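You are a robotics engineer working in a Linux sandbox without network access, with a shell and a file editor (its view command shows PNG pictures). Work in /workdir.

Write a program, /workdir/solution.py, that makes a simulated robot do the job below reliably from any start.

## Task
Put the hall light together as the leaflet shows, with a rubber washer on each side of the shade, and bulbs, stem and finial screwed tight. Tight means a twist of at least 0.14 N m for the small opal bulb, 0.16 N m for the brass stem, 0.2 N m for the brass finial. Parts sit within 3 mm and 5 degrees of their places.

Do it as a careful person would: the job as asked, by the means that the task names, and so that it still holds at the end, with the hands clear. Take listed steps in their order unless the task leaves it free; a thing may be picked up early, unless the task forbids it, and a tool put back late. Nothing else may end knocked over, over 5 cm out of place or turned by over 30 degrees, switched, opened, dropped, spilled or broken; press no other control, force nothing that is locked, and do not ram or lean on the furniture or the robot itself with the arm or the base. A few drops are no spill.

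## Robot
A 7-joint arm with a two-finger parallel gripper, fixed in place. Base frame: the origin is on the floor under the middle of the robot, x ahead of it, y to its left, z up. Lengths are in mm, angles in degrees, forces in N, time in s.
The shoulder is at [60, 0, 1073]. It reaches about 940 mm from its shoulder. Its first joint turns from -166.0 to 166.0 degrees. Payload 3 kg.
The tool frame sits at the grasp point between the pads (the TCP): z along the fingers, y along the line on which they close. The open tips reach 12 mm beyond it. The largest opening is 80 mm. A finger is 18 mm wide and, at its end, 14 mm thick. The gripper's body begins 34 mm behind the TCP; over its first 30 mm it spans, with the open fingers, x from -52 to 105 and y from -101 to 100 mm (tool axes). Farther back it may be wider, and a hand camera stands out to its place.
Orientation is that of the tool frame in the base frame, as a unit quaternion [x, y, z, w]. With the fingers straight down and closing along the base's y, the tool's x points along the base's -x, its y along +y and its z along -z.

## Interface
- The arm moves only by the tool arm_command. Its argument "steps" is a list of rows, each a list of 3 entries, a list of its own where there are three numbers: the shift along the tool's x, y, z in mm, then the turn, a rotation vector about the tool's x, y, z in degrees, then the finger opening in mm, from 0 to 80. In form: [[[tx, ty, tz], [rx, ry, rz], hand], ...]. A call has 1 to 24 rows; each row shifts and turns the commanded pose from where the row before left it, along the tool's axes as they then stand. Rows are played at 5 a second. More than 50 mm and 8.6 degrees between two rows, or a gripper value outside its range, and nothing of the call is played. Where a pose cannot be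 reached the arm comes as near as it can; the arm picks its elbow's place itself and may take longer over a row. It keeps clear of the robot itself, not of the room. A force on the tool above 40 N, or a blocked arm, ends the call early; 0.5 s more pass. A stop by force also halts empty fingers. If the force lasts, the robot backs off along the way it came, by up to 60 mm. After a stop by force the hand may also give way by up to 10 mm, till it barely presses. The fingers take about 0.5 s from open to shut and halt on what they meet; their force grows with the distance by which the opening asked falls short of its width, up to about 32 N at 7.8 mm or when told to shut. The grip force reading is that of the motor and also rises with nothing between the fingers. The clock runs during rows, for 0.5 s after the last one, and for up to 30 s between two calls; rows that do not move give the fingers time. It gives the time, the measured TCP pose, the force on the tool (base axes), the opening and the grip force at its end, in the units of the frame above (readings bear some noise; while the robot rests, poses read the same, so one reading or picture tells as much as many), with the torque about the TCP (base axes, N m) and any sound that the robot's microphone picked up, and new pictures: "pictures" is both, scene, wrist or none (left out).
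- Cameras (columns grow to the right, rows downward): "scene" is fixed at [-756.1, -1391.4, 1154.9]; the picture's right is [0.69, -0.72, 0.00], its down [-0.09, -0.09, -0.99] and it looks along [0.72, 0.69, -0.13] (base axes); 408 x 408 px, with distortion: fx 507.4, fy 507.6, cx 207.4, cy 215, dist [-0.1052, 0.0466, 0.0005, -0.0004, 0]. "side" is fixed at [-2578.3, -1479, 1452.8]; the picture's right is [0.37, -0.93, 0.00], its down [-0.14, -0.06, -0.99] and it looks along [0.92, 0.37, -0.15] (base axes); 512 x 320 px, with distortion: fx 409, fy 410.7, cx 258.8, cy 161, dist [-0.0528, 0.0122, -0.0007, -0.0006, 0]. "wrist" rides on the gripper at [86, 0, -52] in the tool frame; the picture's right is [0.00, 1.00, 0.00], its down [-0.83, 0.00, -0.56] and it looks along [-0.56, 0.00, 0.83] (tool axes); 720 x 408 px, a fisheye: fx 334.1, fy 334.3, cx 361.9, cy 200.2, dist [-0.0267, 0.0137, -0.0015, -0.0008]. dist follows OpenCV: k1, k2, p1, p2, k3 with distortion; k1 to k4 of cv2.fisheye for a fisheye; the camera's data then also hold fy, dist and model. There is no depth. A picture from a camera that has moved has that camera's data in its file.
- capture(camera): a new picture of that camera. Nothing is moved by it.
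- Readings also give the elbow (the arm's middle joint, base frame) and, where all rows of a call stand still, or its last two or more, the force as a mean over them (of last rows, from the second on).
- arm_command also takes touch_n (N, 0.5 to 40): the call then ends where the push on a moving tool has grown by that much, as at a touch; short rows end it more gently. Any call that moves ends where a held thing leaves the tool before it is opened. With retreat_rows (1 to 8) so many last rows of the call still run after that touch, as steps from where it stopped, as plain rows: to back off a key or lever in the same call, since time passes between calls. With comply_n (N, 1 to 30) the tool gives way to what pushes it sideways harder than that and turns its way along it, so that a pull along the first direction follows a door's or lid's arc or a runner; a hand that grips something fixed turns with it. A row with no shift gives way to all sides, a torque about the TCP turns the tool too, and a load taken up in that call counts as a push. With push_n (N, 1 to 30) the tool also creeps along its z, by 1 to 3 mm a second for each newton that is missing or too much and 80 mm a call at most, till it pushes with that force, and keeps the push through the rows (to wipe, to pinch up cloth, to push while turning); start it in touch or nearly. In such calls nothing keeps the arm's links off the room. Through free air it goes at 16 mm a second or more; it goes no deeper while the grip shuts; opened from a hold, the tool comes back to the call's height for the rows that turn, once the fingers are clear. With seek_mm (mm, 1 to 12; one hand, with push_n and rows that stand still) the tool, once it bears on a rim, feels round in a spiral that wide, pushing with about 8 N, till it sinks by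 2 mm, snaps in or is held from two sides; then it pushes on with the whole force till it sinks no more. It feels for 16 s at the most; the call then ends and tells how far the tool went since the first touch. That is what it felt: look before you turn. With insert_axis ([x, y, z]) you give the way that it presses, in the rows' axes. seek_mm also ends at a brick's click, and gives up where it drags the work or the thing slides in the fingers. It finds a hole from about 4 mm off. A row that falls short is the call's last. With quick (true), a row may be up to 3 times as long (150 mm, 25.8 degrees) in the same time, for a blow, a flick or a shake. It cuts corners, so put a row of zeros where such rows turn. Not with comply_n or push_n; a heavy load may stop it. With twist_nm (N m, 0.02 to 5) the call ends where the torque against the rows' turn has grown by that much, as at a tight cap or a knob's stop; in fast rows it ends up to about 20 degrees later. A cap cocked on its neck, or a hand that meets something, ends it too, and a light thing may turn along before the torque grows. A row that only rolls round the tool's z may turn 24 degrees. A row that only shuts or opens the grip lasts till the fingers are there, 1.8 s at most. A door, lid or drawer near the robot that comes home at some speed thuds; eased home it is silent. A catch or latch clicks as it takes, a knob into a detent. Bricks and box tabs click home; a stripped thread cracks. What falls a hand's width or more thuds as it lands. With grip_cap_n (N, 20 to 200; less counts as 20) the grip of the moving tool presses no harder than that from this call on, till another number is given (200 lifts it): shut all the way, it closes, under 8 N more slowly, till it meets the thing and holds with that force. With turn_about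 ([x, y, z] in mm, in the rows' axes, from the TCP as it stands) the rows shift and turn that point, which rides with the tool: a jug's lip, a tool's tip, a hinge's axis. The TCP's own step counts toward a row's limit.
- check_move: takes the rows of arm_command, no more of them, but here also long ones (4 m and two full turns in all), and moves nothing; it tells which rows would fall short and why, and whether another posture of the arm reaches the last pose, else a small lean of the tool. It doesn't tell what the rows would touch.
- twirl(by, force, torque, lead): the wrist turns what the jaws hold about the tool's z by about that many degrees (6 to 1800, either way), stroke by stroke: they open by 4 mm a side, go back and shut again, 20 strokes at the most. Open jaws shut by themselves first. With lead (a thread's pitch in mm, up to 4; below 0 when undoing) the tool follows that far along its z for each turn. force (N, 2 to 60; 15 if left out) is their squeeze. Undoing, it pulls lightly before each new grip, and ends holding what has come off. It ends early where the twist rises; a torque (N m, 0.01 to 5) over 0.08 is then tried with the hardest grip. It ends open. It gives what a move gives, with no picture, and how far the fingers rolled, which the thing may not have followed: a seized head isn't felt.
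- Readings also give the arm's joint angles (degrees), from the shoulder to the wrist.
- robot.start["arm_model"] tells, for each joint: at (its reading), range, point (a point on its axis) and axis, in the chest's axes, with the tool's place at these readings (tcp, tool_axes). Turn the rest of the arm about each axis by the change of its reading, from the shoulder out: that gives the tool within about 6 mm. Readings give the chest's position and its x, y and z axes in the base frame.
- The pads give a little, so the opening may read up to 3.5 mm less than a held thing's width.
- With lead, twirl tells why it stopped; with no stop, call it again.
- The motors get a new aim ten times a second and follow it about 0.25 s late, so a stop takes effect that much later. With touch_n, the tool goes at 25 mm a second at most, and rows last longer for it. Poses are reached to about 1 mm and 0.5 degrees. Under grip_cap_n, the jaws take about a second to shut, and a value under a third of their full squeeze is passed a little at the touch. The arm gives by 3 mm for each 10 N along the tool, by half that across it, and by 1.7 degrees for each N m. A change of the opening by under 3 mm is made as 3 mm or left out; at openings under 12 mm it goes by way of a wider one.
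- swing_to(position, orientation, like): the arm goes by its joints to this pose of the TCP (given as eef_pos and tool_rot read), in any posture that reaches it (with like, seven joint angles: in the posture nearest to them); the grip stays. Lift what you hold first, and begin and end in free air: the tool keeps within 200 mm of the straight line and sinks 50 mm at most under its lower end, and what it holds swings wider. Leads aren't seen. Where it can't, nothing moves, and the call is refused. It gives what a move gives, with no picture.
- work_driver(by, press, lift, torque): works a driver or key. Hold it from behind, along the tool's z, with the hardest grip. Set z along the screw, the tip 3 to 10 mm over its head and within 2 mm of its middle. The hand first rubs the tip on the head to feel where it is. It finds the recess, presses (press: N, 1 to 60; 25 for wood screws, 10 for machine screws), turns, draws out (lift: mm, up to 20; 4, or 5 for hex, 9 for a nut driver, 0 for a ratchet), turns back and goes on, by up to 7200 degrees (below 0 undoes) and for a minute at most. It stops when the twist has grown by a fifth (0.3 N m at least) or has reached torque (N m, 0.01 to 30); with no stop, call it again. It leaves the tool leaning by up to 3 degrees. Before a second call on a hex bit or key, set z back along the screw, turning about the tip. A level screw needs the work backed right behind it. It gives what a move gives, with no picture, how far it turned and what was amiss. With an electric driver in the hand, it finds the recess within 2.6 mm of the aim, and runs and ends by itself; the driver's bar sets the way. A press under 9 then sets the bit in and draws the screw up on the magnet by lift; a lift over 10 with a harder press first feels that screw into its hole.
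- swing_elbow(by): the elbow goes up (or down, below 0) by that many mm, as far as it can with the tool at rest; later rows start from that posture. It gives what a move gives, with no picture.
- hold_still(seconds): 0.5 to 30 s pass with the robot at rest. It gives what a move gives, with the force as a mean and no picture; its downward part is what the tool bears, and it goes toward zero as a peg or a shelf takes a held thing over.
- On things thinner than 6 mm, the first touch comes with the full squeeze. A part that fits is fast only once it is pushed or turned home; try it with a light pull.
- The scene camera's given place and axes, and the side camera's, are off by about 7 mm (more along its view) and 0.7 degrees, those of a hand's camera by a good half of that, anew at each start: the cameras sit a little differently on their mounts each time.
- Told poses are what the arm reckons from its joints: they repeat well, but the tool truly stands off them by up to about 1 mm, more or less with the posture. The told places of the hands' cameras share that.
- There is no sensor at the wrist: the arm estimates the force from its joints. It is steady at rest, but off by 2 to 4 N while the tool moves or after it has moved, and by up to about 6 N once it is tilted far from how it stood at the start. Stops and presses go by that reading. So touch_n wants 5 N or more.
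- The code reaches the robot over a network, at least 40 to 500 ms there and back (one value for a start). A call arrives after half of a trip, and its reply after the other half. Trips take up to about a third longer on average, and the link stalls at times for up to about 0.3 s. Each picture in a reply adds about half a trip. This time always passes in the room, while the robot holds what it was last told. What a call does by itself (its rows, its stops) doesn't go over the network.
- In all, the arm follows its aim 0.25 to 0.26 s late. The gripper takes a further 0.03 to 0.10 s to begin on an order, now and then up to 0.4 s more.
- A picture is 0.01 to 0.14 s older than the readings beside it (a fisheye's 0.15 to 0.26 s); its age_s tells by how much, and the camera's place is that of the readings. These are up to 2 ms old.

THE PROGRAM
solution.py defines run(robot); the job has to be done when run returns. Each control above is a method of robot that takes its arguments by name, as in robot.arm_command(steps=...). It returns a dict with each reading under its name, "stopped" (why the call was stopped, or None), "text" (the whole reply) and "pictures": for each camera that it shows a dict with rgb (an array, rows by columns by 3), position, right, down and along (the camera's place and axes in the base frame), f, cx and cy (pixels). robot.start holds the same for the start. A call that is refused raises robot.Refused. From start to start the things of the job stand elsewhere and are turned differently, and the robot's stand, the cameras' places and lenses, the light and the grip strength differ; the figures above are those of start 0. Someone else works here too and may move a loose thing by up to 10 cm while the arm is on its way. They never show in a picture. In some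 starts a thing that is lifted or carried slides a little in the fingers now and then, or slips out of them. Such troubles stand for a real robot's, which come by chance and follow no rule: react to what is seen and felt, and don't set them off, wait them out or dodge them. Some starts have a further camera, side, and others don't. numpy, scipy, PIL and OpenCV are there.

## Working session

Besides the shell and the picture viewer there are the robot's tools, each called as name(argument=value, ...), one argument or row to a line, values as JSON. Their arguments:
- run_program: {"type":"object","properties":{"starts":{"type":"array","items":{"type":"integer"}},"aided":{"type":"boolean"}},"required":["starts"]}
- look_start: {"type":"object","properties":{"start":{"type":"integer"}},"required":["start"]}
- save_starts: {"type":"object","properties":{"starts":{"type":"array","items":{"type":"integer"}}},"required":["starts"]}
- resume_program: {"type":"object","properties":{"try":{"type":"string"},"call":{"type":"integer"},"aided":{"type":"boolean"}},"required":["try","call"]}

Start 0 reads:
time_s: 0.0
eef_pos: [500.8, 192.9, 1022.6]
tool_rot: [0.0, 1.0, 0.0, 0.0]
wrist_force: [0.0, 0.0, 0.0]
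ft_torque: [0.0, 0.0, 0.0]
opening: 79.9
grasp_force: 0.1
joint angles: [23.5, -7.9, 0.1, 135.3, 0.0, 52.6, 23.6]
elbow: [95.0, 15.1, 1397.3]
chest position: [0.1, 0.2, 1072.9]
chest axes: [[1.0, 0.0002, 0.0], [-0.0002, 1.0, 0.0], [0.0, 0.0, 1.0]]
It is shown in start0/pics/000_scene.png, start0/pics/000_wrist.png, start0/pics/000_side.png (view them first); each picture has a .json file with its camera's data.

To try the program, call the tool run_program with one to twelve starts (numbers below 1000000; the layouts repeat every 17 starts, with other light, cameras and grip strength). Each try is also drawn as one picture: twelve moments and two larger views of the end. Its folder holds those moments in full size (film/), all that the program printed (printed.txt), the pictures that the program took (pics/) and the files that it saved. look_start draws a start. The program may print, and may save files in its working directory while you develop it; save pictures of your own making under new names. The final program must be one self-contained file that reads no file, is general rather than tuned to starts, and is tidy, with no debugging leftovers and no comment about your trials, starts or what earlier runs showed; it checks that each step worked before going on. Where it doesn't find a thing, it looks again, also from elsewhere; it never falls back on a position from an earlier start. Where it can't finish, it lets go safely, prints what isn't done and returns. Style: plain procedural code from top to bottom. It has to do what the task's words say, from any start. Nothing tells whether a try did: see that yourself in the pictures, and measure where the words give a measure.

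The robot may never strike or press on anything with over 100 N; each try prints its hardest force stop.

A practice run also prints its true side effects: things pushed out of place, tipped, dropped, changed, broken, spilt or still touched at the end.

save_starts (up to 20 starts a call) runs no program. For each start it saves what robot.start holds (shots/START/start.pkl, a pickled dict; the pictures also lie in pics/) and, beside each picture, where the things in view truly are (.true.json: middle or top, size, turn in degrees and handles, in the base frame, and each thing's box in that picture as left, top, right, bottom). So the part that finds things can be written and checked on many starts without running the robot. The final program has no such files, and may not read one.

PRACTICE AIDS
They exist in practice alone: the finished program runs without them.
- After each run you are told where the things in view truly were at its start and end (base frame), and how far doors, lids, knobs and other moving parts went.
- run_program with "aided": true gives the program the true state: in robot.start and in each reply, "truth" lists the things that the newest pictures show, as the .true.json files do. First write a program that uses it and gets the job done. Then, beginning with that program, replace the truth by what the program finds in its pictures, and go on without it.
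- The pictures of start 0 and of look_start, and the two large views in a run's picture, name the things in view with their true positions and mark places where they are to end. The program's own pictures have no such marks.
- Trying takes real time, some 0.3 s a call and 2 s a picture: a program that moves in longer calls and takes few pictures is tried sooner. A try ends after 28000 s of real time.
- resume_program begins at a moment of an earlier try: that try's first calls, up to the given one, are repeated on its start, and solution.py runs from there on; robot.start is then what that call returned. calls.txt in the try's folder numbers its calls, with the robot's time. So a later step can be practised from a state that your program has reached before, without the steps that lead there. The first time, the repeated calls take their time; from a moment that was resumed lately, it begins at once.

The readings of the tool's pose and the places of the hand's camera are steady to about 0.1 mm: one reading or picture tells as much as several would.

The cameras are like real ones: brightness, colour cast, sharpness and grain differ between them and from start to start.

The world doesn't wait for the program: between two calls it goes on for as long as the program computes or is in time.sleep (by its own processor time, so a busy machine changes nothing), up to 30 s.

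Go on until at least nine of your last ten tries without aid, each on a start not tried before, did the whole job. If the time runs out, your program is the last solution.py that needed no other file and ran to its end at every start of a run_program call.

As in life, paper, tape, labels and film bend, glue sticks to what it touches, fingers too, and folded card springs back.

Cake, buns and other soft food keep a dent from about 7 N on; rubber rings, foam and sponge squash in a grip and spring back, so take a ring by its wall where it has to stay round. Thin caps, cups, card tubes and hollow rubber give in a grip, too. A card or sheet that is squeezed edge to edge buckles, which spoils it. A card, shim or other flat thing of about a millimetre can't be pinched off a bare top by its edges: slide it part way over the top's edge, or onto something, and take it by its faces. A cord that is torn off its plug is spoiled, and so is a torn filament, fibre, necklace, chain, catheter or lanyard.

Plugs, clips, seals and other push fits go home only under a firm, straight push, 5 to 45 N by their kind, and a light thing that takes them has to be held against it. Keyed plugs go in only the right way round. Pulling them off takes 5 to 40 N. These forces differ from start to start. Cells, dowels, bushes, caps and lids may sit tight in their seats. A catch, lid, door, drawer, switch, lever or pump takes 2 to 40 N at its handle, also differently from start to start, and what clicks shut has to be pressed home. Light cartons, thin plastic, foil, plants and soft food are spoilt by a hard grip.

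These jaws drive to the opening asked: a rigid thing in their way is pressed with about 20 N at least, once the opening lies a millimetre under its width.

```bash
cd /workdir; ls -laR . | head -50; cat start0/pics/*.json; nproc; free -g; python3 -c "import cv2, numpy, scipy; print(cv2.__version__, numpy.__version__, scipy.__version__)"; pip list 2>/dev/null
```

```text
.:
total 16
drwxr-xr-x  4 agent agent 4096 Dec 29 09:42 .
drwxr-xr-x 22 root  root  4096 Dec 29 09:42 ..
drwxr-xr-x  2 agent agent 4096 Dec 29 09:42 pics
drwxr-xr-x  3 agent agent 4096 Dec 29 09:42 start0

./pics:
total 8
drwxr-xr-x 2 agent agent 4096 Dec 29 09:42 .
drwxr-xr-x 4 agent agent 4096 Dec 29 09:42 ..

./start0:
total 12
drwxr-xr-x 3 agent agent 4096 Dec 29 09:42 .
drwxr-xr-x 4 agent agent 4096 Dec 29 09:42 ..
drwxr-xr-x 2 agent agent 4096 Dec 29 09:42 pics

./start0/pics:
total 908
drwxr-xr-x 2 agent agent   4096 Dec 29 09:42 .
drwxr-xr-x 3 agent agent   4096 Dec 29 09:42 ..
-rw-r--r-- 1 agent agent    278 Jan  1  1970 000_scene.json
-rw-r--r-- 1 agent agent 259710 Jan  1  1970 000_scene.png
-rw-r--r-- 1 agent agent    280 Jan  1  1970 000_side.json
-rw-r--r-- 1 agent agent 226722 Jan  1  1970 000_side.png
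-rw-r--r-- 1 agent agent    272 Jan  1  1970 000_wrist.json
-rw-r--r-- 1 agent agent 415283 Jan  1  1970 000_wrist.png
{"position": [-756.1, -1391.4, 1154.9], "right": [0.6921, -0.7218, 0.0], "down": [-0.0925, -0.0887, -0.9918], "along": [0.7159, 0.6864, -0.1281], "f": 507.4, "cx": 207.4, "cy": 215.0, "fy": 507.6, "dist": [-0.1052, 0.0466, 0.0005, -0.0004, 0], "model": "radial", "age_s": 0.111}{"position": [-2578.3, -1479.0, 1452.8], "right": [0.3737, -0.9275, 0.0], "down": [-0.1423, -0.0574, -0.9882], "along": [0.9166, 0.3693, -0.1535], "f": 409.0, "cx": 258.8, "cy": 161.0, "fy": 410.7, "dist": [-0.0528, 0.0122, -0.0007, -0.0006, 0], "model": "radial", "age_s": 0.109}{"position": [414.1, 193.1, 1074.7], "right": [0.0007, 1.0, 0.0004], "down": [0.8273, -0.0009, 0.5617], "along": [0.5617, -0.0001, -0.8273], "f": 334.1, "cx": 361.9, "cy": 200.2, "fy": 334.3, "dist": [-0.0267, 0.0137, -0.0015, -0.0008], "model": "fisheye", "age_s": 0.254}2
               total        used        free      shared  buff/cache   available
Mem:               3           0           3           0           0           3
Swap:              0           0           0
4.12.0 2.3.5 1.16.1
```

View /workdir/start0/pics/000_scene.png

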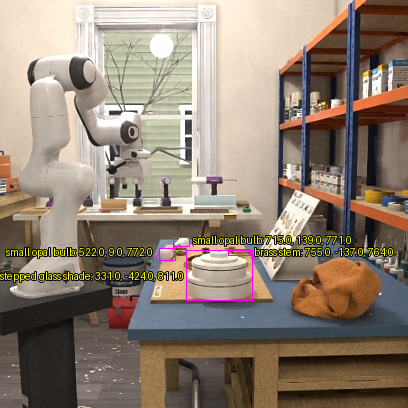

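View /workdir/start0/pics/000_wrist.png

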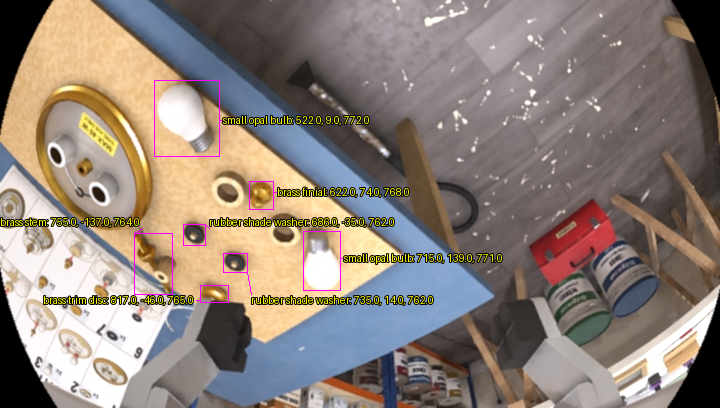

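View /workdir/start0/pics/000_side.png

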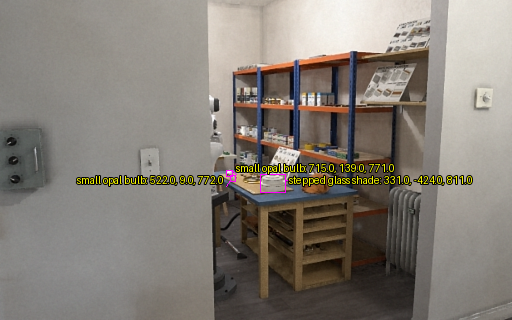

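save_starts(
  starts=[0,1,2,3,4,5,6,7,8,9,10,11,12,13,14,15,16],
)

```text
shots/0: start.pkl, pics/000_scene.true.json, pics/000_wrist.true.json, pics/000_side.true.json
shots/1: start.pkl, pics/000_scene.true.json, pics/000_wrist.true.json, pics/000_side.true.json
shots/2: start.pkl, pics/000_scene.true.json, pics/000_wrist.true.json, pics/000_side.true.json
shots/3: start.pkl, pics/000_scene.true.json, pics/000_wrist.true.json, pics/000_side.true.json
shots/4: start.pkl, pics/000_scene.true.json, pics/000_wrist.true.json, pics/000_side.true.json
shots/5: start.pkl, pics/000_scene.true.json, pics/000_wrist.true.json, pics/000_side.true.json
shots/6: start.pkl, pics/000_scene.true.json, pics/000_wrist.true.json, pics/000_side.true.json
shots/7: start.pkl, pics/000_scene.true.json, pics/000_wrist.true.json, pics/000_side.true.json
shots/8: start.pkl, pics/000_scene.true.json, pics/000_wrist.true.json, pics/000_side.true.json
shots/9: start.pkl, pics/000_scene.true.json, pics/000_wrist.true.json, pics/000_side.true.json
shots/10: start.pkl, pics/000_scene.true.json, pics/000_wrist.true.json, pics/000_side.true.json
shots/11: start.pkl, pics/000_scene.true.json, pics/000_wrist.true.json, pics/000_side.true.json
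shots/12: start.pkl, pics/000_scene.true.json, pics/000_wrist.true.json, pics/000_side.true.json
shots/13: start.pkl, pics/000_scene.true.json, pics/000_wrist.true.json, pics/000_side.true.json
shots/14: start.pkl, pics/000_scene.true.json, pics/000_wrist.true.json, pics/000_side.true.json
shots/15: start.pkl, pics/000_scene.true.json, pics/000_wrist.true.json, pics/000_side.true.json
shots/16: start.pkl, pics/000_scene.true.json, pics/000_wrist.true.json, pics/000_side.true.json
```

```bash
cd /workdir; ls -R shots | head -40; cat shots/0/pics/*.true.json; python3 -c "
import pickle
d=pickle.load(open('shots/0/start.pkl','rb'))
for k,v in d.items():
    if k!='pictures': print(k,v)
    else:
        for c,p in v.items(): print(c,{a:(b if a!='rgb' else b.shape) for a,b in p.items()})
"
```

```text
shots:
0
1
10
11
12
13
14
15
16
2
3
4
5
6
7
8
9

shots/0:
pics
start.pkl

shots/0/pics:
000_scene.json
000_scene.png
000_scene.true.json
000_side.json
000_side.png
000_side.true.json
000_wrist.json
000_wrist.png
000_wrist.true.json

shots/1:
pics
start.pkl

shots/1/pics:
000_scene.json
{"time_s": 0.0, "things": [{"name": "rubber shade washer", "centre": [686.0, -35.0, 762.0], "size": [32.0, 32.0, 4.0], "yaw": -135.0, "tilt": 0, "foot_top_z": [760.0, 764.0]}, {"name": "stepped glass shade", "centre": [331.0, -424.0, 811.0], "size": [190.0, 185.0, 118.0], "yaw": -15.0, "tilt": 0, "foot_top_z": [752.0, 870.0], "box": [186, 250, 252, 300]}, {"name": "rubber shade washer", "centre": [735.0, 14.0, 762.0], "size": [32.0, 32.0, 4.0], "yaw": -135.0, "tilt": 0, "foot_top_z": [760.0, 764.0]}, {"name": "brass trim disc", "centre": [817.0, -46.0, 765.0], "size": [44.0, 44.0, 11.0], "yaw": -135.0, "tilt": 0, "foot_top_z": [760.0, 771.0]}, {"name": "small opal bulb", "centre": [522.0, 9.0,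 772.0], "size": [47.0, 47.0, 80.0], "yaw": 58.0, "tilt": 77, "foot_top_z": [736.0, 808.0], "box": [159, 248, 175, 260]}, {"name": "small opal bulb", "centre": [715.0, 139.0, 771.0], "size": [47.0, 47.0, 80.0], "yaw": 104.0, "tilt": 79, "foot_top_z": [731.0, 812.0], "box": [173, 237, 189, 246]}, {"name": "brass stem", "centre": [755.0, -137.0, 764.0], "size": [30.0, 30.0, 142.0], "yaw": -71.0, "tilt": 84, "foot_top_z": [738.0, 789.0], "box": [228, 249, 250, 255]}, {"name": "brass finial", "centre": [622.0, 74.0, 768.0], "size": [27.0, 27.0, 32.0], "yaw": 98.0, "tilt": 0, "foot_top_z": [752.0, 784.0]}]}{"time_s": 0.0, "things": [{"name": "rubber shade washer", "centre": [686.0, -35.0, 762.0], "size": [32.0, 32.0, 4.0], "yaw": -135.0, "tilt": 0, "foot_top_z": [760.0, 764.0]}, {"name": "stepped glass shade", "centre": [331.0, -424.0, 811.0], "size": [190.0, 185.0, 118.0], "yaw": -15.0, "tilt": 0, "foot_top_z": [752.0, 870.0], "box": [260, 174, 285, 192]}, {"name": "rubber shade washer", "centre": [735.0, 14.0, 762.0], "size": [32.0, 32.0, 4.0], "yaw": -135.0, "tilt": 0, "foot_top_z": [760.0, 764.0]}, {"name": "brass trim disc", "centre": [817.0, -46.0, 765.0], "size": [44.0, 44.0, 11.0], "yaw": -135.0, "tilt": 0, "foot_top_z": [760.0, 771.0]}, {"name": "small opal bulb", "centre": [522.0, 9.0, 772.0], "size": [47.0, 47.0, 80.0], "yaw": 58.0, "tilt": 77, "foot_top_z": [736.0, 808.0], "box": [230, 175, 235, 181]}, {"name": "small opal bulb", "centre": [715.0, 139.0, 771.0], "size": [47.0, 47.0, 80.0], "yaw": 104.0, "tilt": 79, "foot_top_z": [731.0, 812.0], "box": [226, 170, 232, 176]}, {"name": "brass stem", "centre": [755.0, -137.0, 764.0], "size": [30.0, 30.0, 142.0], "yaw": -71.0, "tilt": 84, "foot_top_z": [738.0, 789.0]}, {"name": "brass finial", "centre": [622.0, 74.0, 768.0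], "size": [27.0, 27.0, 32.0], "yaw": 98.0, "tilt": 0, "foot_top_z": [752.0, 784.0]}]}{"time_s": 0.0, "things": [{"name": "rubber shade washer", "centre": [686.0, -35.0, 762.0], "size": [32.0, 32.0, 4.0], "yaw": -135.0, "tilt": 0, "foot_top_z": [760.0, 764.0], "box": [183, 224, 205, 245]}, {"name": "stepped glass shade", "centre": [331.0, -424.0, 811.0], "size": [190.0, 185.0, 118.0], "yaw": -15.0, "tilt": 0, "foot_top_z": [752.0, 870.0]}, {"name": "rubber shade washer", "centre": [735.0, 14.0, 762.0], "size": [32.0, 32.0, 4.0], "yaw": -135.0, "tilt": 0, "foot_top_z": [760.0, 764.0], "box": [223, 253, 247, 272]}, {"name": "brass trim disc", "centre": [817.0, -46.0, 765.0], "size": [44.0, 44.0, 11.0], "yaw": -135.0, "tilt": 0, "foot_top_z": [760.0, 771.0], "box": [200, 285, 228, 302]}, {"name": "small opal bulb", "centre": [522.0, 9.0, 772.0], "size": [47.0, 47.0, 80.0], "yaw": 58.0, "tilt": 77, "foot_top_z": [736.0, 808.0], "box": [154, 80, 219, 156]}, {"name": "small opal bulb", "centre": [715.0, 139.0, 771.0], "size": [47.0, 47.0, 80.0], "yaw": 104.0, "tilt": 79, "foot_top_z": [731.0, 812.0], "box": [303, 231, 340, 290]}, {"name": "brass stem", "centre": [755.0, -137.0, 764.0], "size": [30.0, 30.0, 142.0], "yaw": -71.0, "tilt": 84, "foot_top_z": [738.0, 789.0], "box": [134, 233, 172, 294]}, {"name": "brass finial", "centre": [622.0, 74.0, 768.0], "size": [27.0, 27.0, 32.0], "yaw": 98.0, "tilt": 0, "foot_top_z": [752.0, 784.0], "box": [249, 181, 273, 209]}]}stopped None
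text time_s: 0.0
eef_pos: [500.8, 192.9, 1022.6]
tool_rot: [0.0, 1.0, 0.0, 0.0]
wrist_force: [0.0, 0.0, 0.0]
ft_torque: [0.0, 0.0, 0.0]
opening: 79.9
grasp_force: 0.1
joint angles: [23.5, -7.9, 0.1, 135.3, 0.0, 52.6, 23.6]
elbow: [95.0, 15.1, 1397.3]
chest position: [0.1, 0.2, 1072.9]
chest axes: [[1.0, 0.0002, 0.0], [-0.0002, 1.0, 0.0], [0.0, 0.0, 1.0]]
time_s 0.0
eef_pos [500.8, 192.9, 1022.6]
tool_rot [0.0, 1.0, 0.0, 0.0]
wrist_force [0.0, 0.0, 0.0]
ft_torque [0.0, 0.0, 0.0]
opening 79.9
grasp_force 0.1
joint angles [23.5, -7.9, 0.1, 135.3, 0.0, 52.6, 23.6]
elbow [95.0, 15.1, 1397.3]
chest position [0.1, 0.2, 1072.9]
chest axes [[1.0, 0.0002, 0.0], [-0.0002, 1.0, 0.0], [0.0, 0.0, 1.0]]
scene {'position': array([ -756.1, -1391.4,  1154.9]), 'right': array([ 0.6921, -0.7218,  0.    ]), 'down': array([-0.0925, -0.0887, -0.9918]), 'along': array([ 0.7159,  0.6864, -0.1281]), 'f': 507.4, 'cx': 207.4, 'cy': 215.0, 'fy': 507.6, 'dist': array([-0.1052,  0.0466,  0.0005, -0.0004,  0.    ]), 'model': 'radial', 'age_s': 0.111, 'rgb': (408, 408, 3)}
wrist {'position': array([ 414.1,  193.1, 1074.7]), 'right': array([7.e-04, 1.e+00, 4.e-04]), 'down': array([ 0.8273, -0.0009,  0.5617]), 'along': array([ 5.617e-01, -1.000e-04, -8.273e-01]), 'f': 334.1, 'cx': 361.9, 'cy': 200.2, 'fy': 334.3, 'dist': array([-0.0267,  0.0137, -0.0015, -0.0008]), 'model': 'fisheye', 'age_s': 0.254, 'rgb': (408, 720, 3)}
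side {'position': array([-2578.3, -1479. ,  1452.8]), 'right': array([ 0.3737, -0.9275,  0.    ]), 'down': array([-0.1423, -0.0574, -0.9882]), 'along': array([ 0.9166,  0.3693, -0.1535]), 'f': 409.0, 'cx': 258.8, 'cy': 161.0, 'fy': 410.7, 'dist': array([-0.0528,  0.0122, -0.0007, -0.0006,  0.    ]), 'model': 'radial', 'age_s': 0.109, 'rgb': (320, 512, 3)}
arm_model {'at': [23.49, -7.9, 0.14, 135.31, 0.01, 52.62, 23.61], 'range': [[-164.0, 164.0], [-99.0, 99.0], [-164.0, 164.0], [6.0, 174.0], [-164.0, 164.0], [-33.0, 179.0], [-209.0, 119.0]], 'point': [[60.0, 0.0, 0.0], [60.0, 0.0, 0.0], [20.2, -17.3, 313.0], [95.0, 15.4, 324.3], [420.4, 157.7, 156.6], [420.4, 157.7, 156.6], [501.0, 193.0, 49.6]], 'axis': [[0.0, 0.0, 1.0], [-0.3986, 0.9171, 0.0], [-0.1261, -0.0548, 0.9905], [-0.4008, 0.9162, -0.0003], [0.7279, 0.3182, -0.6074], [-0.4007, 0.9162, -0.0002], [-0.0004, -0.0004, -1.0]], 'slides': [False, False, False, False, False, False, False], 'tcp': [501.0, 192.9, -50.4], 'tool_axes': [[-1.0, -0.0002, 0.0004], [-0.0002, 1.0, -0.0004], [-0.0004, -0.0004, -1.0]]}
```

```bash
cd /workdir; mkdir -p v; cat > mont.py <<'E'
import sys, cv2, numpy as np
def mont(files, out, cols, scale=1.0):
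    ims=[cv2.imread(f) for f in files]
    ims=[cv2.resize(i,None,fx=scale,fy=scale,interpolation=cv2.INTER_AREA if scale<1 else cv2.INTER_CUBIC) for i in ims]
    h=max(i.shape[0] for i in ims); w=max(i.shape[1] for i in ims)
    rows=(len(ims)+cols-1)//cols
    M=np.zeros((rows*h,cols*w,3),np.uint8)
    for k,i in enumerate(ims):
        cv2.putText(i,files[k][-28:],(3,12),0,0.4,(0,255,255),1)
        M[k//cols*h:k//cols*h+i.shape[0],k%cols*w:k%cols*w+i.shape[1]]=i
    cv2.imwrite(out,M)
if __name__=='__main__':
    mont(sys.argv[4:],sys.argv[1],int(sys.argv[2]),float(sys.argv[3]))
E
python3 mont.py v/w.png 3 0.8 $(for i in $(seq 0 8); do echo shots/$i/pics/000_wrist.png; done)
python3 mont.py v/w2.png 3 0.8 $(for i in $(seq 9 16); do echo shots/$i/pics/000_wrist.png; done)
python3 mont.py v/s.png 5 0.9 $(for i in $(seq 0 16); do echo shots/$i/pics/000_scene.png; done)
python3 - <<'E'
import json,pickle
for s in range(17):
    d=pickle.load(open(f'shots/{s}/start.pkl','rb'))
    print(s,d['eef_pos'],d['tool_rot'],d['chest position'],list(d['pictures']))
    t={}
    for c in d['pictures']:
        for th in json.load(open(f'shots/{s}/pics/000_{c}.true.json'))['things']:
            t[(th['name'],tuple(th['centre']))]=th
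    for k,th in sorted(t.items()): print('   ',th['name'],th['centre'],th['size'],th['yaw'],th['tilt'],th['foot_top_z'])
E
```

```text
0 [500.8, 192.9, 1022.6] [0.0, 1.0, 0.0, 0.0] [0.1, 0.2, 1072.9] ['scene', 'wrist', 'side']
    brass finial [622.0, 74.0, 768.0] [27.0, 27.0, 32.0] 98.0 0 [752.0, 784.0]
    brass stem [755.0, -137.0, 764.0] [30.0, 30.0, 142.0] -71.0 84 [738.0, 789.0]
    brass trim disc [817.0, -46.0, 765.0] [44.0, 44.0, 11.0] -135.0 0 [760.0, 771.0]
    rubber shade washer [686.0, -35.0, 762.0] [32.0, 32.0, 4.0] -135.0 0 [760.0, 764.0]
    rubber shade washer [735.0, 14.0, 762.0] [32.0, 32.0, 4.0] -135.0 0 [760.0, 764.0]
    small opal bulb [522.0, 9.0, 772.0] [47.0, 47.0, 80.0] 58.0 77 [736.0, 808.0]
    small opal bulb [715.0, 139.0, 771.0] [47.0, 47.0, 80.0] 104.0 79 [731.0, 812.0]
    stepped glass shade [331.0, -424.0, 811.0] [190.0, 185.0, 118.0] -15.0 0 [752.0, 870.0]
1 [406.3, 298.0, 1075.5] [-0.001, 1.0, -0.001, -0.001] [-0.0, -0.0, 1073.0] ['scene', 'wrist', 'side']
    brass finial [662.0, 596.0, 768.0] [27.0, 27.0, 32.0] -161.0 0 [752.0, 784.0]
    brass stem [400.0, 385.0, 758.0] [30.0, 30.0, 142.0] 162.0 94 [737.0, 778.0]
    brass trim disc [660.0, 495.0, 765.0] [44.0, 44.0, 11.0] -90.0 0 [760.0, 771.0]
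    hall light board [560.0, 220.0, 763.0] [840.0, 340.0, 47.0] -90.0 0 [740.0, 787.0]
    hall light pan [590.0, 220.0, 769.0] [228.0, 228.0, 34.0] -90.0 0 [752.0, 786.0]
    rubber shade washer [560.0, 410.0, 762.0] [32.0, 32.0, 4.0] -90.0 0 [760.0, 764.0]
    rubber shade washer [560.0, 480.0, 762.0] [32.0, 32.0, 4.0] -90.0 0 [760.0, 764.0]
    small opal bulb [404.0, 322.0, 771.0] [47.0, 47.0, 80.0] -175.0 70 [735.0, 807.0]
    small opal bulb [510.0, 622.0, 772.0] [47.0, 47.0, 80.0] -58.0 77 [736.0, 808.0]
    stepped glass shade [511.0, -47.0, 811.0] [190.0, 185.0, 118.0] 150.0 0 [752.0, 870.0]
2 [478.9, 37.5, 1041.6] [-0.001, 1.0, 0.0, 0.0] [-0.2, -0.2, 1072.9] ['scene', 'wrist', 'side']
    brass finial [566.0, 602.0, 768.0] [27.0, 27.0, 32.0] 104.0 0 [752.0, 784.0]
    brass stem [590.0, 457.0, 764.0] [30.0, 30.0, 142.0] -14.0 84 [738.0, 789.0]
    brass trim disc [760.0, 545.0, 765.0] [44.0, 44.0, 11.0] -90.0 0 [760.0, 771.0]
    hall light board [660.0, 270.0, 763.0] [840.0, 340.0, 47.0] -90.0 0 [740.0, 787.0]
    hall light pan [690.0, 270.0, 769.0] [228.0, 228.0, 34.0] -90.0 0 [752.0, 786.0]
    rubber shade washer [660.0, 460.0, 762.0] [32.0, 32.0, 4.0] -90.0 0 [760.0, 764.0]
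    rubber shade washer [660.0, 530.0, 762.0] [32.0, 32.0, 4.0] -90.0 0 [760.0, 764.0]
    small opal bulb [510.0, 439.0, 772.0] [47.0, 47.0, 80.0] -69.0 77 [736.0, 808.0]
    small opal bulb [635.0, 676.0, 772.0] [47.0, 47.0, 80.0] -14.0 77 [736.0, 808.0]
    stepped glass shade [665.0, -48.0, 811.0] [190.0, 185.0, 118.0] -147.0 0 [752.0, 870.0]
3 [357.2, 419.4, 1083.0] [0.0, 1.0, 0.0, 0.0] [0.0, 0.0, 1073.0] ['scene', 'wrist', 'side']
    brass finial [536.0, 675.0, 751.0] [27.0, 27.0, 32.0] -170.0 111 [728.0, 773.0]
    brass stem [644.0, 372.0, 764.0] [30.0, 30.0, 142.0] -88.0 84 [736.0, 793.0]
    brass trim disc [660.0, 495.0, 765.0] [44.0, 44.0, 11.0] -90.0 0 [760.0, 771.0]
    hall light board [560.0, 220.0, 763.0] [840.0, 340.0, 47.0] -90.0 0 [740.0, 787.0]
    hall light pan [590.0, 220.0, 769.0] [228.0, 228.0, 34.0] -90.0 0 [752.0, 786.0]
    rubber shade washer [560.0, 410.0, 762.0] [32.0, 32.0, 4.0] -90.0 0 [760.0, 764.0]
    rubber shade washer [560.0, 480.0, 762.0] [32.0, 32.0, 4.0] -90.0 0 [760.0, 764.0]
    small opal bulb [383.0, 406.0, 769.0] [47.0, 47.0, 80.0] -150.0 60 [726.0, 813.0]
    small opal bulb [513.0, 582.0, 772.0] [47.0, 47.0, 80.0] 43.0 77 [736.0, 808.0]
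    stepped glass shade [521.0, -87.0, 811.0] [190.0, 185.0, 118.0] -155.0 0 [752.0, 870.0]
4 [396.7, 186.5, 1087.7] [0.0, 1.0, 0.0, 0.0] [0.1, 0.1, 1073.2] ['scene', 'wrist', 'side']
    brass finial [564.0, 551.0, 768.0] [27.0, 27.0, 32.0] -109.0 0 [752.0, 784.0]
    brass stem [441.0, 384.0, 764.0] [30.0, 30.0, 142.0] 165.0 84 [738.0, 789.0]
    brass trim disc [610.0, 495.0, 765.0] [44.0, 44.0, 11.0] -90.0 0 [760.0, 771.0]
    hall light board [510.0, 220.0, 763.0] [840.0, 340.0, 47.0] -90.0 0 [740.0, 787.0]
    hall light pan [540.0, 220.0, 769.0] [228.0, 228.0, 34.0] -90.0 0 [752.0, 786.0]
    rubber shade washer [510.0, 410.0, 762.0] [32.0, 32.0, 4.0] -90.0 0 [760.0, 764.0]
    rubber shade washer [510.0, 480.0, 762.0] [32.0, 32.0, 4.0] -90.0 0 [760.0, 764.0]
    small opal bulb [370.0, 340.0, 772.0] [47.0, 47.0, 80.0] 113.0 77 [736.0, 808.0]
    small opal bulb [478.0, 578.0, 772.0] [47.0, 47.0, 80.0] 87.0 77 [736.0, 808.0]
    stepped glass shade [518.0, -67.0, 811.0] [190.0, 185.0, 118.0] -56.0 0 [752.0, 870.0]
5 [240.7, 452.4, 1071.5] [0.0, 1.0, 0.0, 0.0] [-0.1, 0.0, 1073.2] ['scene', 'wrist', 'side']
    brass finial [503.0, 588.0, 768.0] [27.0, 27.0, 32.0] -109.0 0 [752.0, 784.0]
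    brass stem [353.0, 322.0, 761.0] [30.0, 30.0, 142.0] -174.0 78 [729.0, 794.0]
    brass trim disc [610.0, 545.0, 765.0] [44.0, 44.0, 11.0] -90.0 0 [760.0, 771.0]
    rubber shade washer [510.0, 460.0, 762.0] [32.0, 32.0, 4.0] -90.0 0 [760.0, 764.0]
    rubber shade washer [510.0, 530.0, 762.0] [32.0, 32.0, 4.0] -90.0 0 [760.0, 764.0]
    small opal bulb [343.0, 397.0, 770.0] [47.0, 47.0, 80.0] -176.0 69 [730.0, 810.0]
    small opal bulb [550.0, 733.0, 759.0] [47.0, 47.0, 80.0] -162.0 79 [719.0, 800.0]
    stepped glass shade [559.0, 19.0, 811.0] [190.0, 185.0, 118.0] -112.0 0 [752.0, 870.0]
6 [389.2, 289.6, 1068.6] [0.0, 1.0, 0.0, 0.0] [-0.1, 0.1, 1072.9] ['scene', 'wrist', 'side']
    brass finial [616.0, 526.0, 768.0] [27.0, 27.0, 32.0] -170.0 0 [752.0, 784.0]
    brass stem [542.0, 424.0, 764.0] [30.0, 30.0, 142.0] 66.0 84 [738.0, 789.0]
    brass trim disc [710.0, 495.0, 765.0] [44.0, 44.0, 11.0] -90.0 0 [760.0, 771.0]
    hall light board [610.0, 220.0, 763.0] [840.0, 340.0, 47.0] -90.0 0 [740.0, 787.0]
    hall light pan [640.0, 220.0, 769.0] [228.0, 228.0, 34.0] -90.0 0 [752.0, 786.0]
    rubber shade washer [610.0, 410.0, 762.0] [32.0, 32.0, 4.0] -90.0 0 [760.0, 764.0]
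    rubber shade washer [610.0, 480.0, 762.0] [32.0, 32.0, 4.0] -90.0 0 [760.0, 764.0]
    small opal bulb [459.0, 257.0, 771.0] [47.0, 47.0, 80.0] 166.0 73 [737.0, 806.0]
    small opal bulb [675.0, 622.0, 772.0] [47.0, 47.0, 80.0] -103.0 77 [736.0, 808.0]
    stepped glass shade [621.0, -73.0, 811.0] [190.0, 185.0, 118.0] 143.0 0 [752.0, 870.0]
7 [122.7, 468.9, 1079.9] [-0.001, 1.0, 0.0, 0.0] [-0.1, -0.1, 1073.0] ['scene', 'wrist', 'side']
    brass finial [99.0, 627.0, 768.0] [27.0, 27.0, 32.0] 122.0 0 [752.0, 784.0]
    brass stem [308.0, 556.0, 767.0] [30.0, 30.0, 142.0] -63.0 90 [748.0, 785.0]
    brass trim disc [258.0, 675.0, 765.0] [44.0, 44.0, 11.0] -45.0 0 [760.0, 771.0]
    hall light board [382.0, 410.0, 763.0] [840.0, 340.0, 47.0] -45.0 0 [740.0, 787.0]
    hall light pan [403.0, 431.0, 769.0] [228.0, 228.0, 34.0] -45.0 0 [752.0, 786.0]
    rubber shade washer [198.0, 594.0, 762.0] [32.0, 32.0, 4.0] -45.0 0 [760.0, 764.0]
    rubber shade washer [248.0, 544.0, 765.0] [32.0, 32.0, 4.0] -44.0 18 [757.0, 773.0]
    small opal bulb [128.0, 436.0, 772.0] [47.0, 47.0, 80.0] 172.0 77 [736.0, 808.0]
    small opal bulb [161.0, 656.0, 772.0] [47.0, 47.0, 80.0] 91.0 77 [736.0, 808.0]
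    stepped glass shade [614.0, 156.0, 811.0] [190.0, 185.0, 118.0] -135.0 0 [752.0, 870.0]
8 [109.0, 367.8, 1053.8] [0.0, 1.0, 0.0, -0.001] [-0.0, 0.1, 1072.9] ['scene', 'wrist', 'side']
    brass finial [467.0, 709.0, 768.0] [27.0, 27.0, 32.0] -26.0 0 [752.0, 784.0]
    brass stem [575.0, 572.0, 764.0] [30.0, 30.0, 142.0] 108.0 84 [742.0, 787.0]
    brass trim disc [610.0, 645.0, 765.0] [44.0, 44.0, 11.0] -90.0 0 [760.0, 771.0]
    rubber shade washer [510.0, 560.0, 762.0] [32.0, 32.0, 4.0] -90.0 0 [760.0, 764.0]
    rubber shade washer [510.0, 630.0, 762.0] [32.0, 32.0, 4.0] -90.0 0 [760.0, 764.0]
    small opal bulb [406.0, 707.0, 773.0] [47.0, 47.0, 80.0] 46.0 77 [741.0, 805.0]
    small opal bulb [410.0, 560.0, 792.0] [47.0, 47.0, 80.0] -90.0 0 [752.0, 832.0]
    stepped glass shade [519.0, 52.0, 811.0] [190.0, 185.0, 118.0] -81.0 0 [752.0, 870.0]
9 [345.7, 310.6, 1092.0] [0.0, 1.0, 0.0, 0.0] [-0.1, 0.0, 1073.0] ['scene', 'wrist', 'side']
    brass finial [549.0, 589.0, 768.0] [27.0, 27.0, 32.0] -151.0 0 [752.0, 784.0]
    brass stem [555.0, 515.0, 764.0] [30.0, 30.0, 142.0] -179.0 84 [738.0, 789.0]
    brass trim disc [710.0, 595.0, 765.0] [44.0, 44.0, 11.0] -90.0 0 [760.0, 771.0]
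    hall light board [610.0, 320.0, 763.0] [840.0, 340.0, 47.0] -90.0 0 [740.0, 787.0]
    hall light pan [640.0, 320.0, 769.0] [228.0, 228.0, 34.0] -90.0 0 [752.0, 786.0]
    rubber shade washer [610.0, 510.0, 762.0] [32.0, 32.0, 4.0] -90.0 0 [760.0, 764.0]
    rubber shade washer [610.0, 580.0, 762.0] [32.0, 32.0, 4.0] -90.0 0 [760.0, 764.0]
    small opal bulb [469.0, 423.0, 772.0] [47.0, 47.0, 80.0] -24.0 77 [736.0, 808.0]
    small opal bulb [474.0, 671.0, 772.0] [47.0, 47.0, 80.0] 140.0 77 [736.0, 808.0]
    stepped glass shade [623.0, -35.0, 811.0] [190.0, 185.0, 118.0] -78.0 0 [752.0, 870.0]
10 [22.6, 540.2, 1039.7] [0.0, 1.0, 0.0, 0.0] [-0.2, -0.2, 1072.8] ['scene', 'wrist', 'side']
    brass finial [593.0, 651.0, 768.0] [27.0, 27.0, 32.0] -151.0 0 [752.0, 784.0]
    brass stem [371.0, 355.0, 763.0] [30.0, 30.0, 142.0] -166.0 83 [736.0, 790.0]
    brass trim disc [610.0, 595.0, 765.0] [44.0, 44.0, 11.0] -90.0 0 [760.0, 771.0]
    rubber shade washer [510.0, 510.0, 762.0] [32.0, 32.0, 4.0] -90.0 0 [760.0, 764.0]
    rubber shade washer [510.0, 580.0, 762.0] [32.0, 32.0, 4.0] -90.0 0 [760.0, 764.0]
    small opal bulb [383.0, 457.0, 773.0] [47.0, 47.0, 80.0] 50.0 77 [741.0, 805.0]
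    small opal bulb [413.0, 646.0, 772.0] [47.0, 47.0, 80.0] -89.0 77 [736.0, 808.0]
    stepped glass shade [570.0, 40.0, 811.0] [190.0, 185.0, 118.0] -109.0 0 [752.0, 870.0]
11 [426.9, -33.2, 1045.0] [0.0, 1.0, 0.0, 0.0] [-0.0, -0.1, 1073.0] ['scene', 'wrist', 'side']
    brass finial [515.0, 664.0, 768.0] [27.0, 27.0, 32.0] 124.0 0 [752.0, 784.0]
    brass stem [694.0, 478.0, 764.0] [30.0, 30.0, 142.0] -66.0 84 [742.0, 787.0]
    brass trim disc [710.0, 595.0, 765.0] [44.0, 44.0, 11.0] -90.0 0 [760.0, 771.0]
    rubber shade washer [610.0, 510.0, 762.0] [32.0, 32.0, 4.0] -90.0 0 [760.0, 764.0]
    rubber shade washer [610.0, 580.0, 762.0] [32.0, 32.0, 4.0] -90.0 0 [760.0, 764.0]
    small opal bulb [459.0, 465.0, 773.0] [47.0, 47.0, 80.0] -98.0 77 [741.0, 805.0]
    small opal bulb [510.0, 595.0, 792.0] [47.0, 47.0, 80.0] -90.0 0 [752.0, 832.0]
    stepped glass shade [676.0, 54.0, 811.0] [190.0, 185.0, 118.0] -172.0 0 [752.0, 870.0]
12 [380.3, 411.5, 1044.3] [0.001, 1.0, 0.001, 0.0] [-0.1, 0.0, 1073.0] ['scene', 'wrist', 'side']
    brass finial [406.0, 563.0, 768.0] [27.0, 27.0, 32.0] -46.0 0 [752.0, 784.0]
    brass stem [357.0, 317.0, 761.0] [30.0, 30.0, 142.0] 143.0 78 [731.0, 791.0]
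    brass trim disc [610.0, 495.0, 765.0] [44.0, 44.0, 11.0] -90.0 0 [760.0, 771.0]
    hall light board [510.0, 220.0, 763.0] [840.0, 340.0, 47.0] -90.0 0 [740.0, 787.0]
    hall light pan [540.0, 220.0, 769.0] [228.0, 228.0, 34.0] -90.0 0 [752.0, 786.0]
    rubber shade washer [510.0, 410.0, 762.0] [32.0, 32.0, 4.0] -90.0 0 [760.0, 764.0]
    rubber shade washer [510.0, 480.0, 762.0] [32.0, 32.0, 4.0] -90.0 0 [760.0, 764.0]
    small opal bulb [376.0, 204.0, 772.0] [47.0, 47.0, 80.0] 80.0 77 [736.0, 808.0]
    small opal bulb [567.0, 682.0, 760.0] [47.0, 47.0, 80.0] 59.0 77 [724.0, 796.0]
    stepped glass shade [552.0, -93.0, 811.0] [190.0, 185.0, 118.0] -29.0 0 [752.0, 870.0]
13 [515.0, 220.6, 1002.4] [0.0, 1.0, 0.0, 0.0] [0.0, 0.1, 1072.9] ['scene', 'wrist', 'side']
    brass finial [499.0, 514.0, 768.0] [27.0, 27.0, 32.0] -128.0 0 [752.0, 784.0]
    brass stem [688.0, 477.0, 764.0] [30.0, 30.0, 142.0] -81.0 84 [738.0, 789.0]
    brass trim disc [710.0, 545.0, 765.0] [44.0, 44.0, 11.0] -90.0 0 [760.0, 771.0]
    hall light board [610.0, 270.0, 763.0] [840.0, 340.0, 47.0] -90.0 0 [740.0, 787.0]
    hall light pan [640.0, 270.0, 769.0] [228.0, 228.0, 34.0] -90.0 0 [752.0, 786.0]
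    rubber shade washer [610.0, 460.0, 762.0] [32.0, 32.0, 4.0] -90.0 0 [760.0, 764.0]
    rubber shade washer [610.0, 530.0, 762.0] [32.0, 32.0, 4.0] -90.0 0 [760.0, 764.0]
    small opal bulb [446.0, 381.0, 770.0] [47.0, 47.0, 80.0] -163.0 72 [726.0, 813.0]
    small opal bulb [533.0, 603.0, 772.0] [47.0, 47.0, 80.0] 153.0 77 [736.0, 808.0]
    stepped glass shade [661.0, -76.0, 811.0] [190.0, 185.0, 118.0] 29.0 0 [752.0, 870.0]
14 [352.1, -333.5, 1076.5] [0.0, 1.0, 0.0, 0.0] [0.1, 0.1, 1073.1] ['scene', 'wrist', 'side']
    brass finial [819.0, 81.0, 768.0] [27.0, 27.0, 32.0] -38.0 0 [752.0, 784.0]
    brass stem [459.0, -36.0, 758.0] [30.0, 30.0, 142.0] 67.0 95 [730.0, 785.0]
    brass trim disc [781.0, -81.0, 765.0] [44.0, 44.0, 11.0] -135.0 0 [760.0, 771.0]
    hall light board [516.0, -205.0, 763.0] [840.0, 340.0, 47.0] -135.0 0 [740.0, 787.0]
    hall light pan [537.0, -226.0, 769.0] [228.0, 228.0, 34.0] -135.0 0 [752.0, 786.0]
    rubber shade washer [651.0, -71.0, 762.0] [32.0, 32.0, 4.0] -135.0 0 [760.0, 764.0]
    rubber shade washer [700.0, -21.0, 762.0] [32.0, 32.0, 4.0] -135.0 0 [760.0, 764.0]
    small opal bulb [500.0, -4.0, 772.0] [47.0, 47.0, 80.0] -31.0 77 [736.0, 808.0]
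    small opal bulb [640.0, 60.0, 792.0] [47.0, 47.0, 80.0] -135.0 0 [752.0, 832.0]
    stepped glass shade [301.0, -450.0, 811.0] [190.0, 185.0, 118.0] 81.0 0 [752.0, 870.0]
15 [387.3, 174.1, 1026.1] [0.0, 1.0, 0.0, 0.0] [-0.2, 0.0, 1073.0] ['scene', 'wrist', 'side']
    brass finial [420.0, 708.0, 768.0] [27.0, 27.0, 32.0] 33.0 0 [752.0, 784.0]
    brass stem [336.0, 504.0, 756.0] [30.0, 30.0, 142.0] -143.0 93 [734.0, 779.0]
    brass trim disc [610.0, 595.0, 765.0] [44.0, 44.0, 11.0] -90.0 0 [760.0, 771.0]
    hall light board [510.0, 320.0, 763.0] [840.0, 340.0, 47.0] -90.0 0 [740.0, 787.0]
    hall light pan [540.0, 320.0, 769.0] [228.0, 228.0, 34.0] -90.0 0 [752.0, 786.0]
    rubber shade washer [510.0, 510.0, 762.0] [32.0, 32.0, 4.0] -90.0 0 [760.0, 764.0]
    rubber shade washer [510.0, 580.0, 762.0] [32.0, 32.0, 4.0] -90.0 0 [760.0, 764.0]
    small opal bulb [379.0, 384.0, 772.0] [47.0, 47.0, 80.0] -51.0 77 [736.0, 808.0]
    small opal bulb [489.0, 749.0, 768.0] [47.0, 47.0, 80.0] 126.0 62 [720.0, 816.0]
    stepped glass shade [517.0, -21.0, 811.0] [190.0, 185.0, 118.0] -21.0 0 [752.0, 870.0]
16 [185.0, 521.5, 1006.8] [0.0, 1.0, 0.0, 0.0] [0.0, -0.1, 1073.0] ['scene', 'wrist', 'side']
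    brass finial [506.0, 714.0, 756.0] [27.0, 27.0, 32.0] -23.0 0 [740.0, 772.0]
    brass stem [439.0, 452.0, 764.0] [30.0, 30.0, 142.0] -55.0 84 [738.0, 789.0]
    brass trim disc [610.0, 545.0, 765.0] [44.0, 44.0, 11.0] -90.0 0 [760.0, 771.0]
    rubber shade washer [510.0, 460.0, 762.0] [32.0, 32.0, 4.0] -90.0 0 [760.0, 764.0]
    rubber shade washer [510.0, 530.0, 762.0] [32.0, 32.0, 4.0] -90.0 0 [760.0, 764.0]
    small opal bulb [363.0, 379.0, 772.0] [47.0, 47.0, 80.0] -66.0 77 [736.0, 808.0]
    small opal bulb [404.0, 635.0, 772.0] [47.0, 47.0, 80.0] 178.0 77 [736.0, 808.0]
    stepped glass shade [572.0, -40.0, 811.0] [190.0, 185.0, 118.0] 85.0 0 [752.0, 870.0]
```

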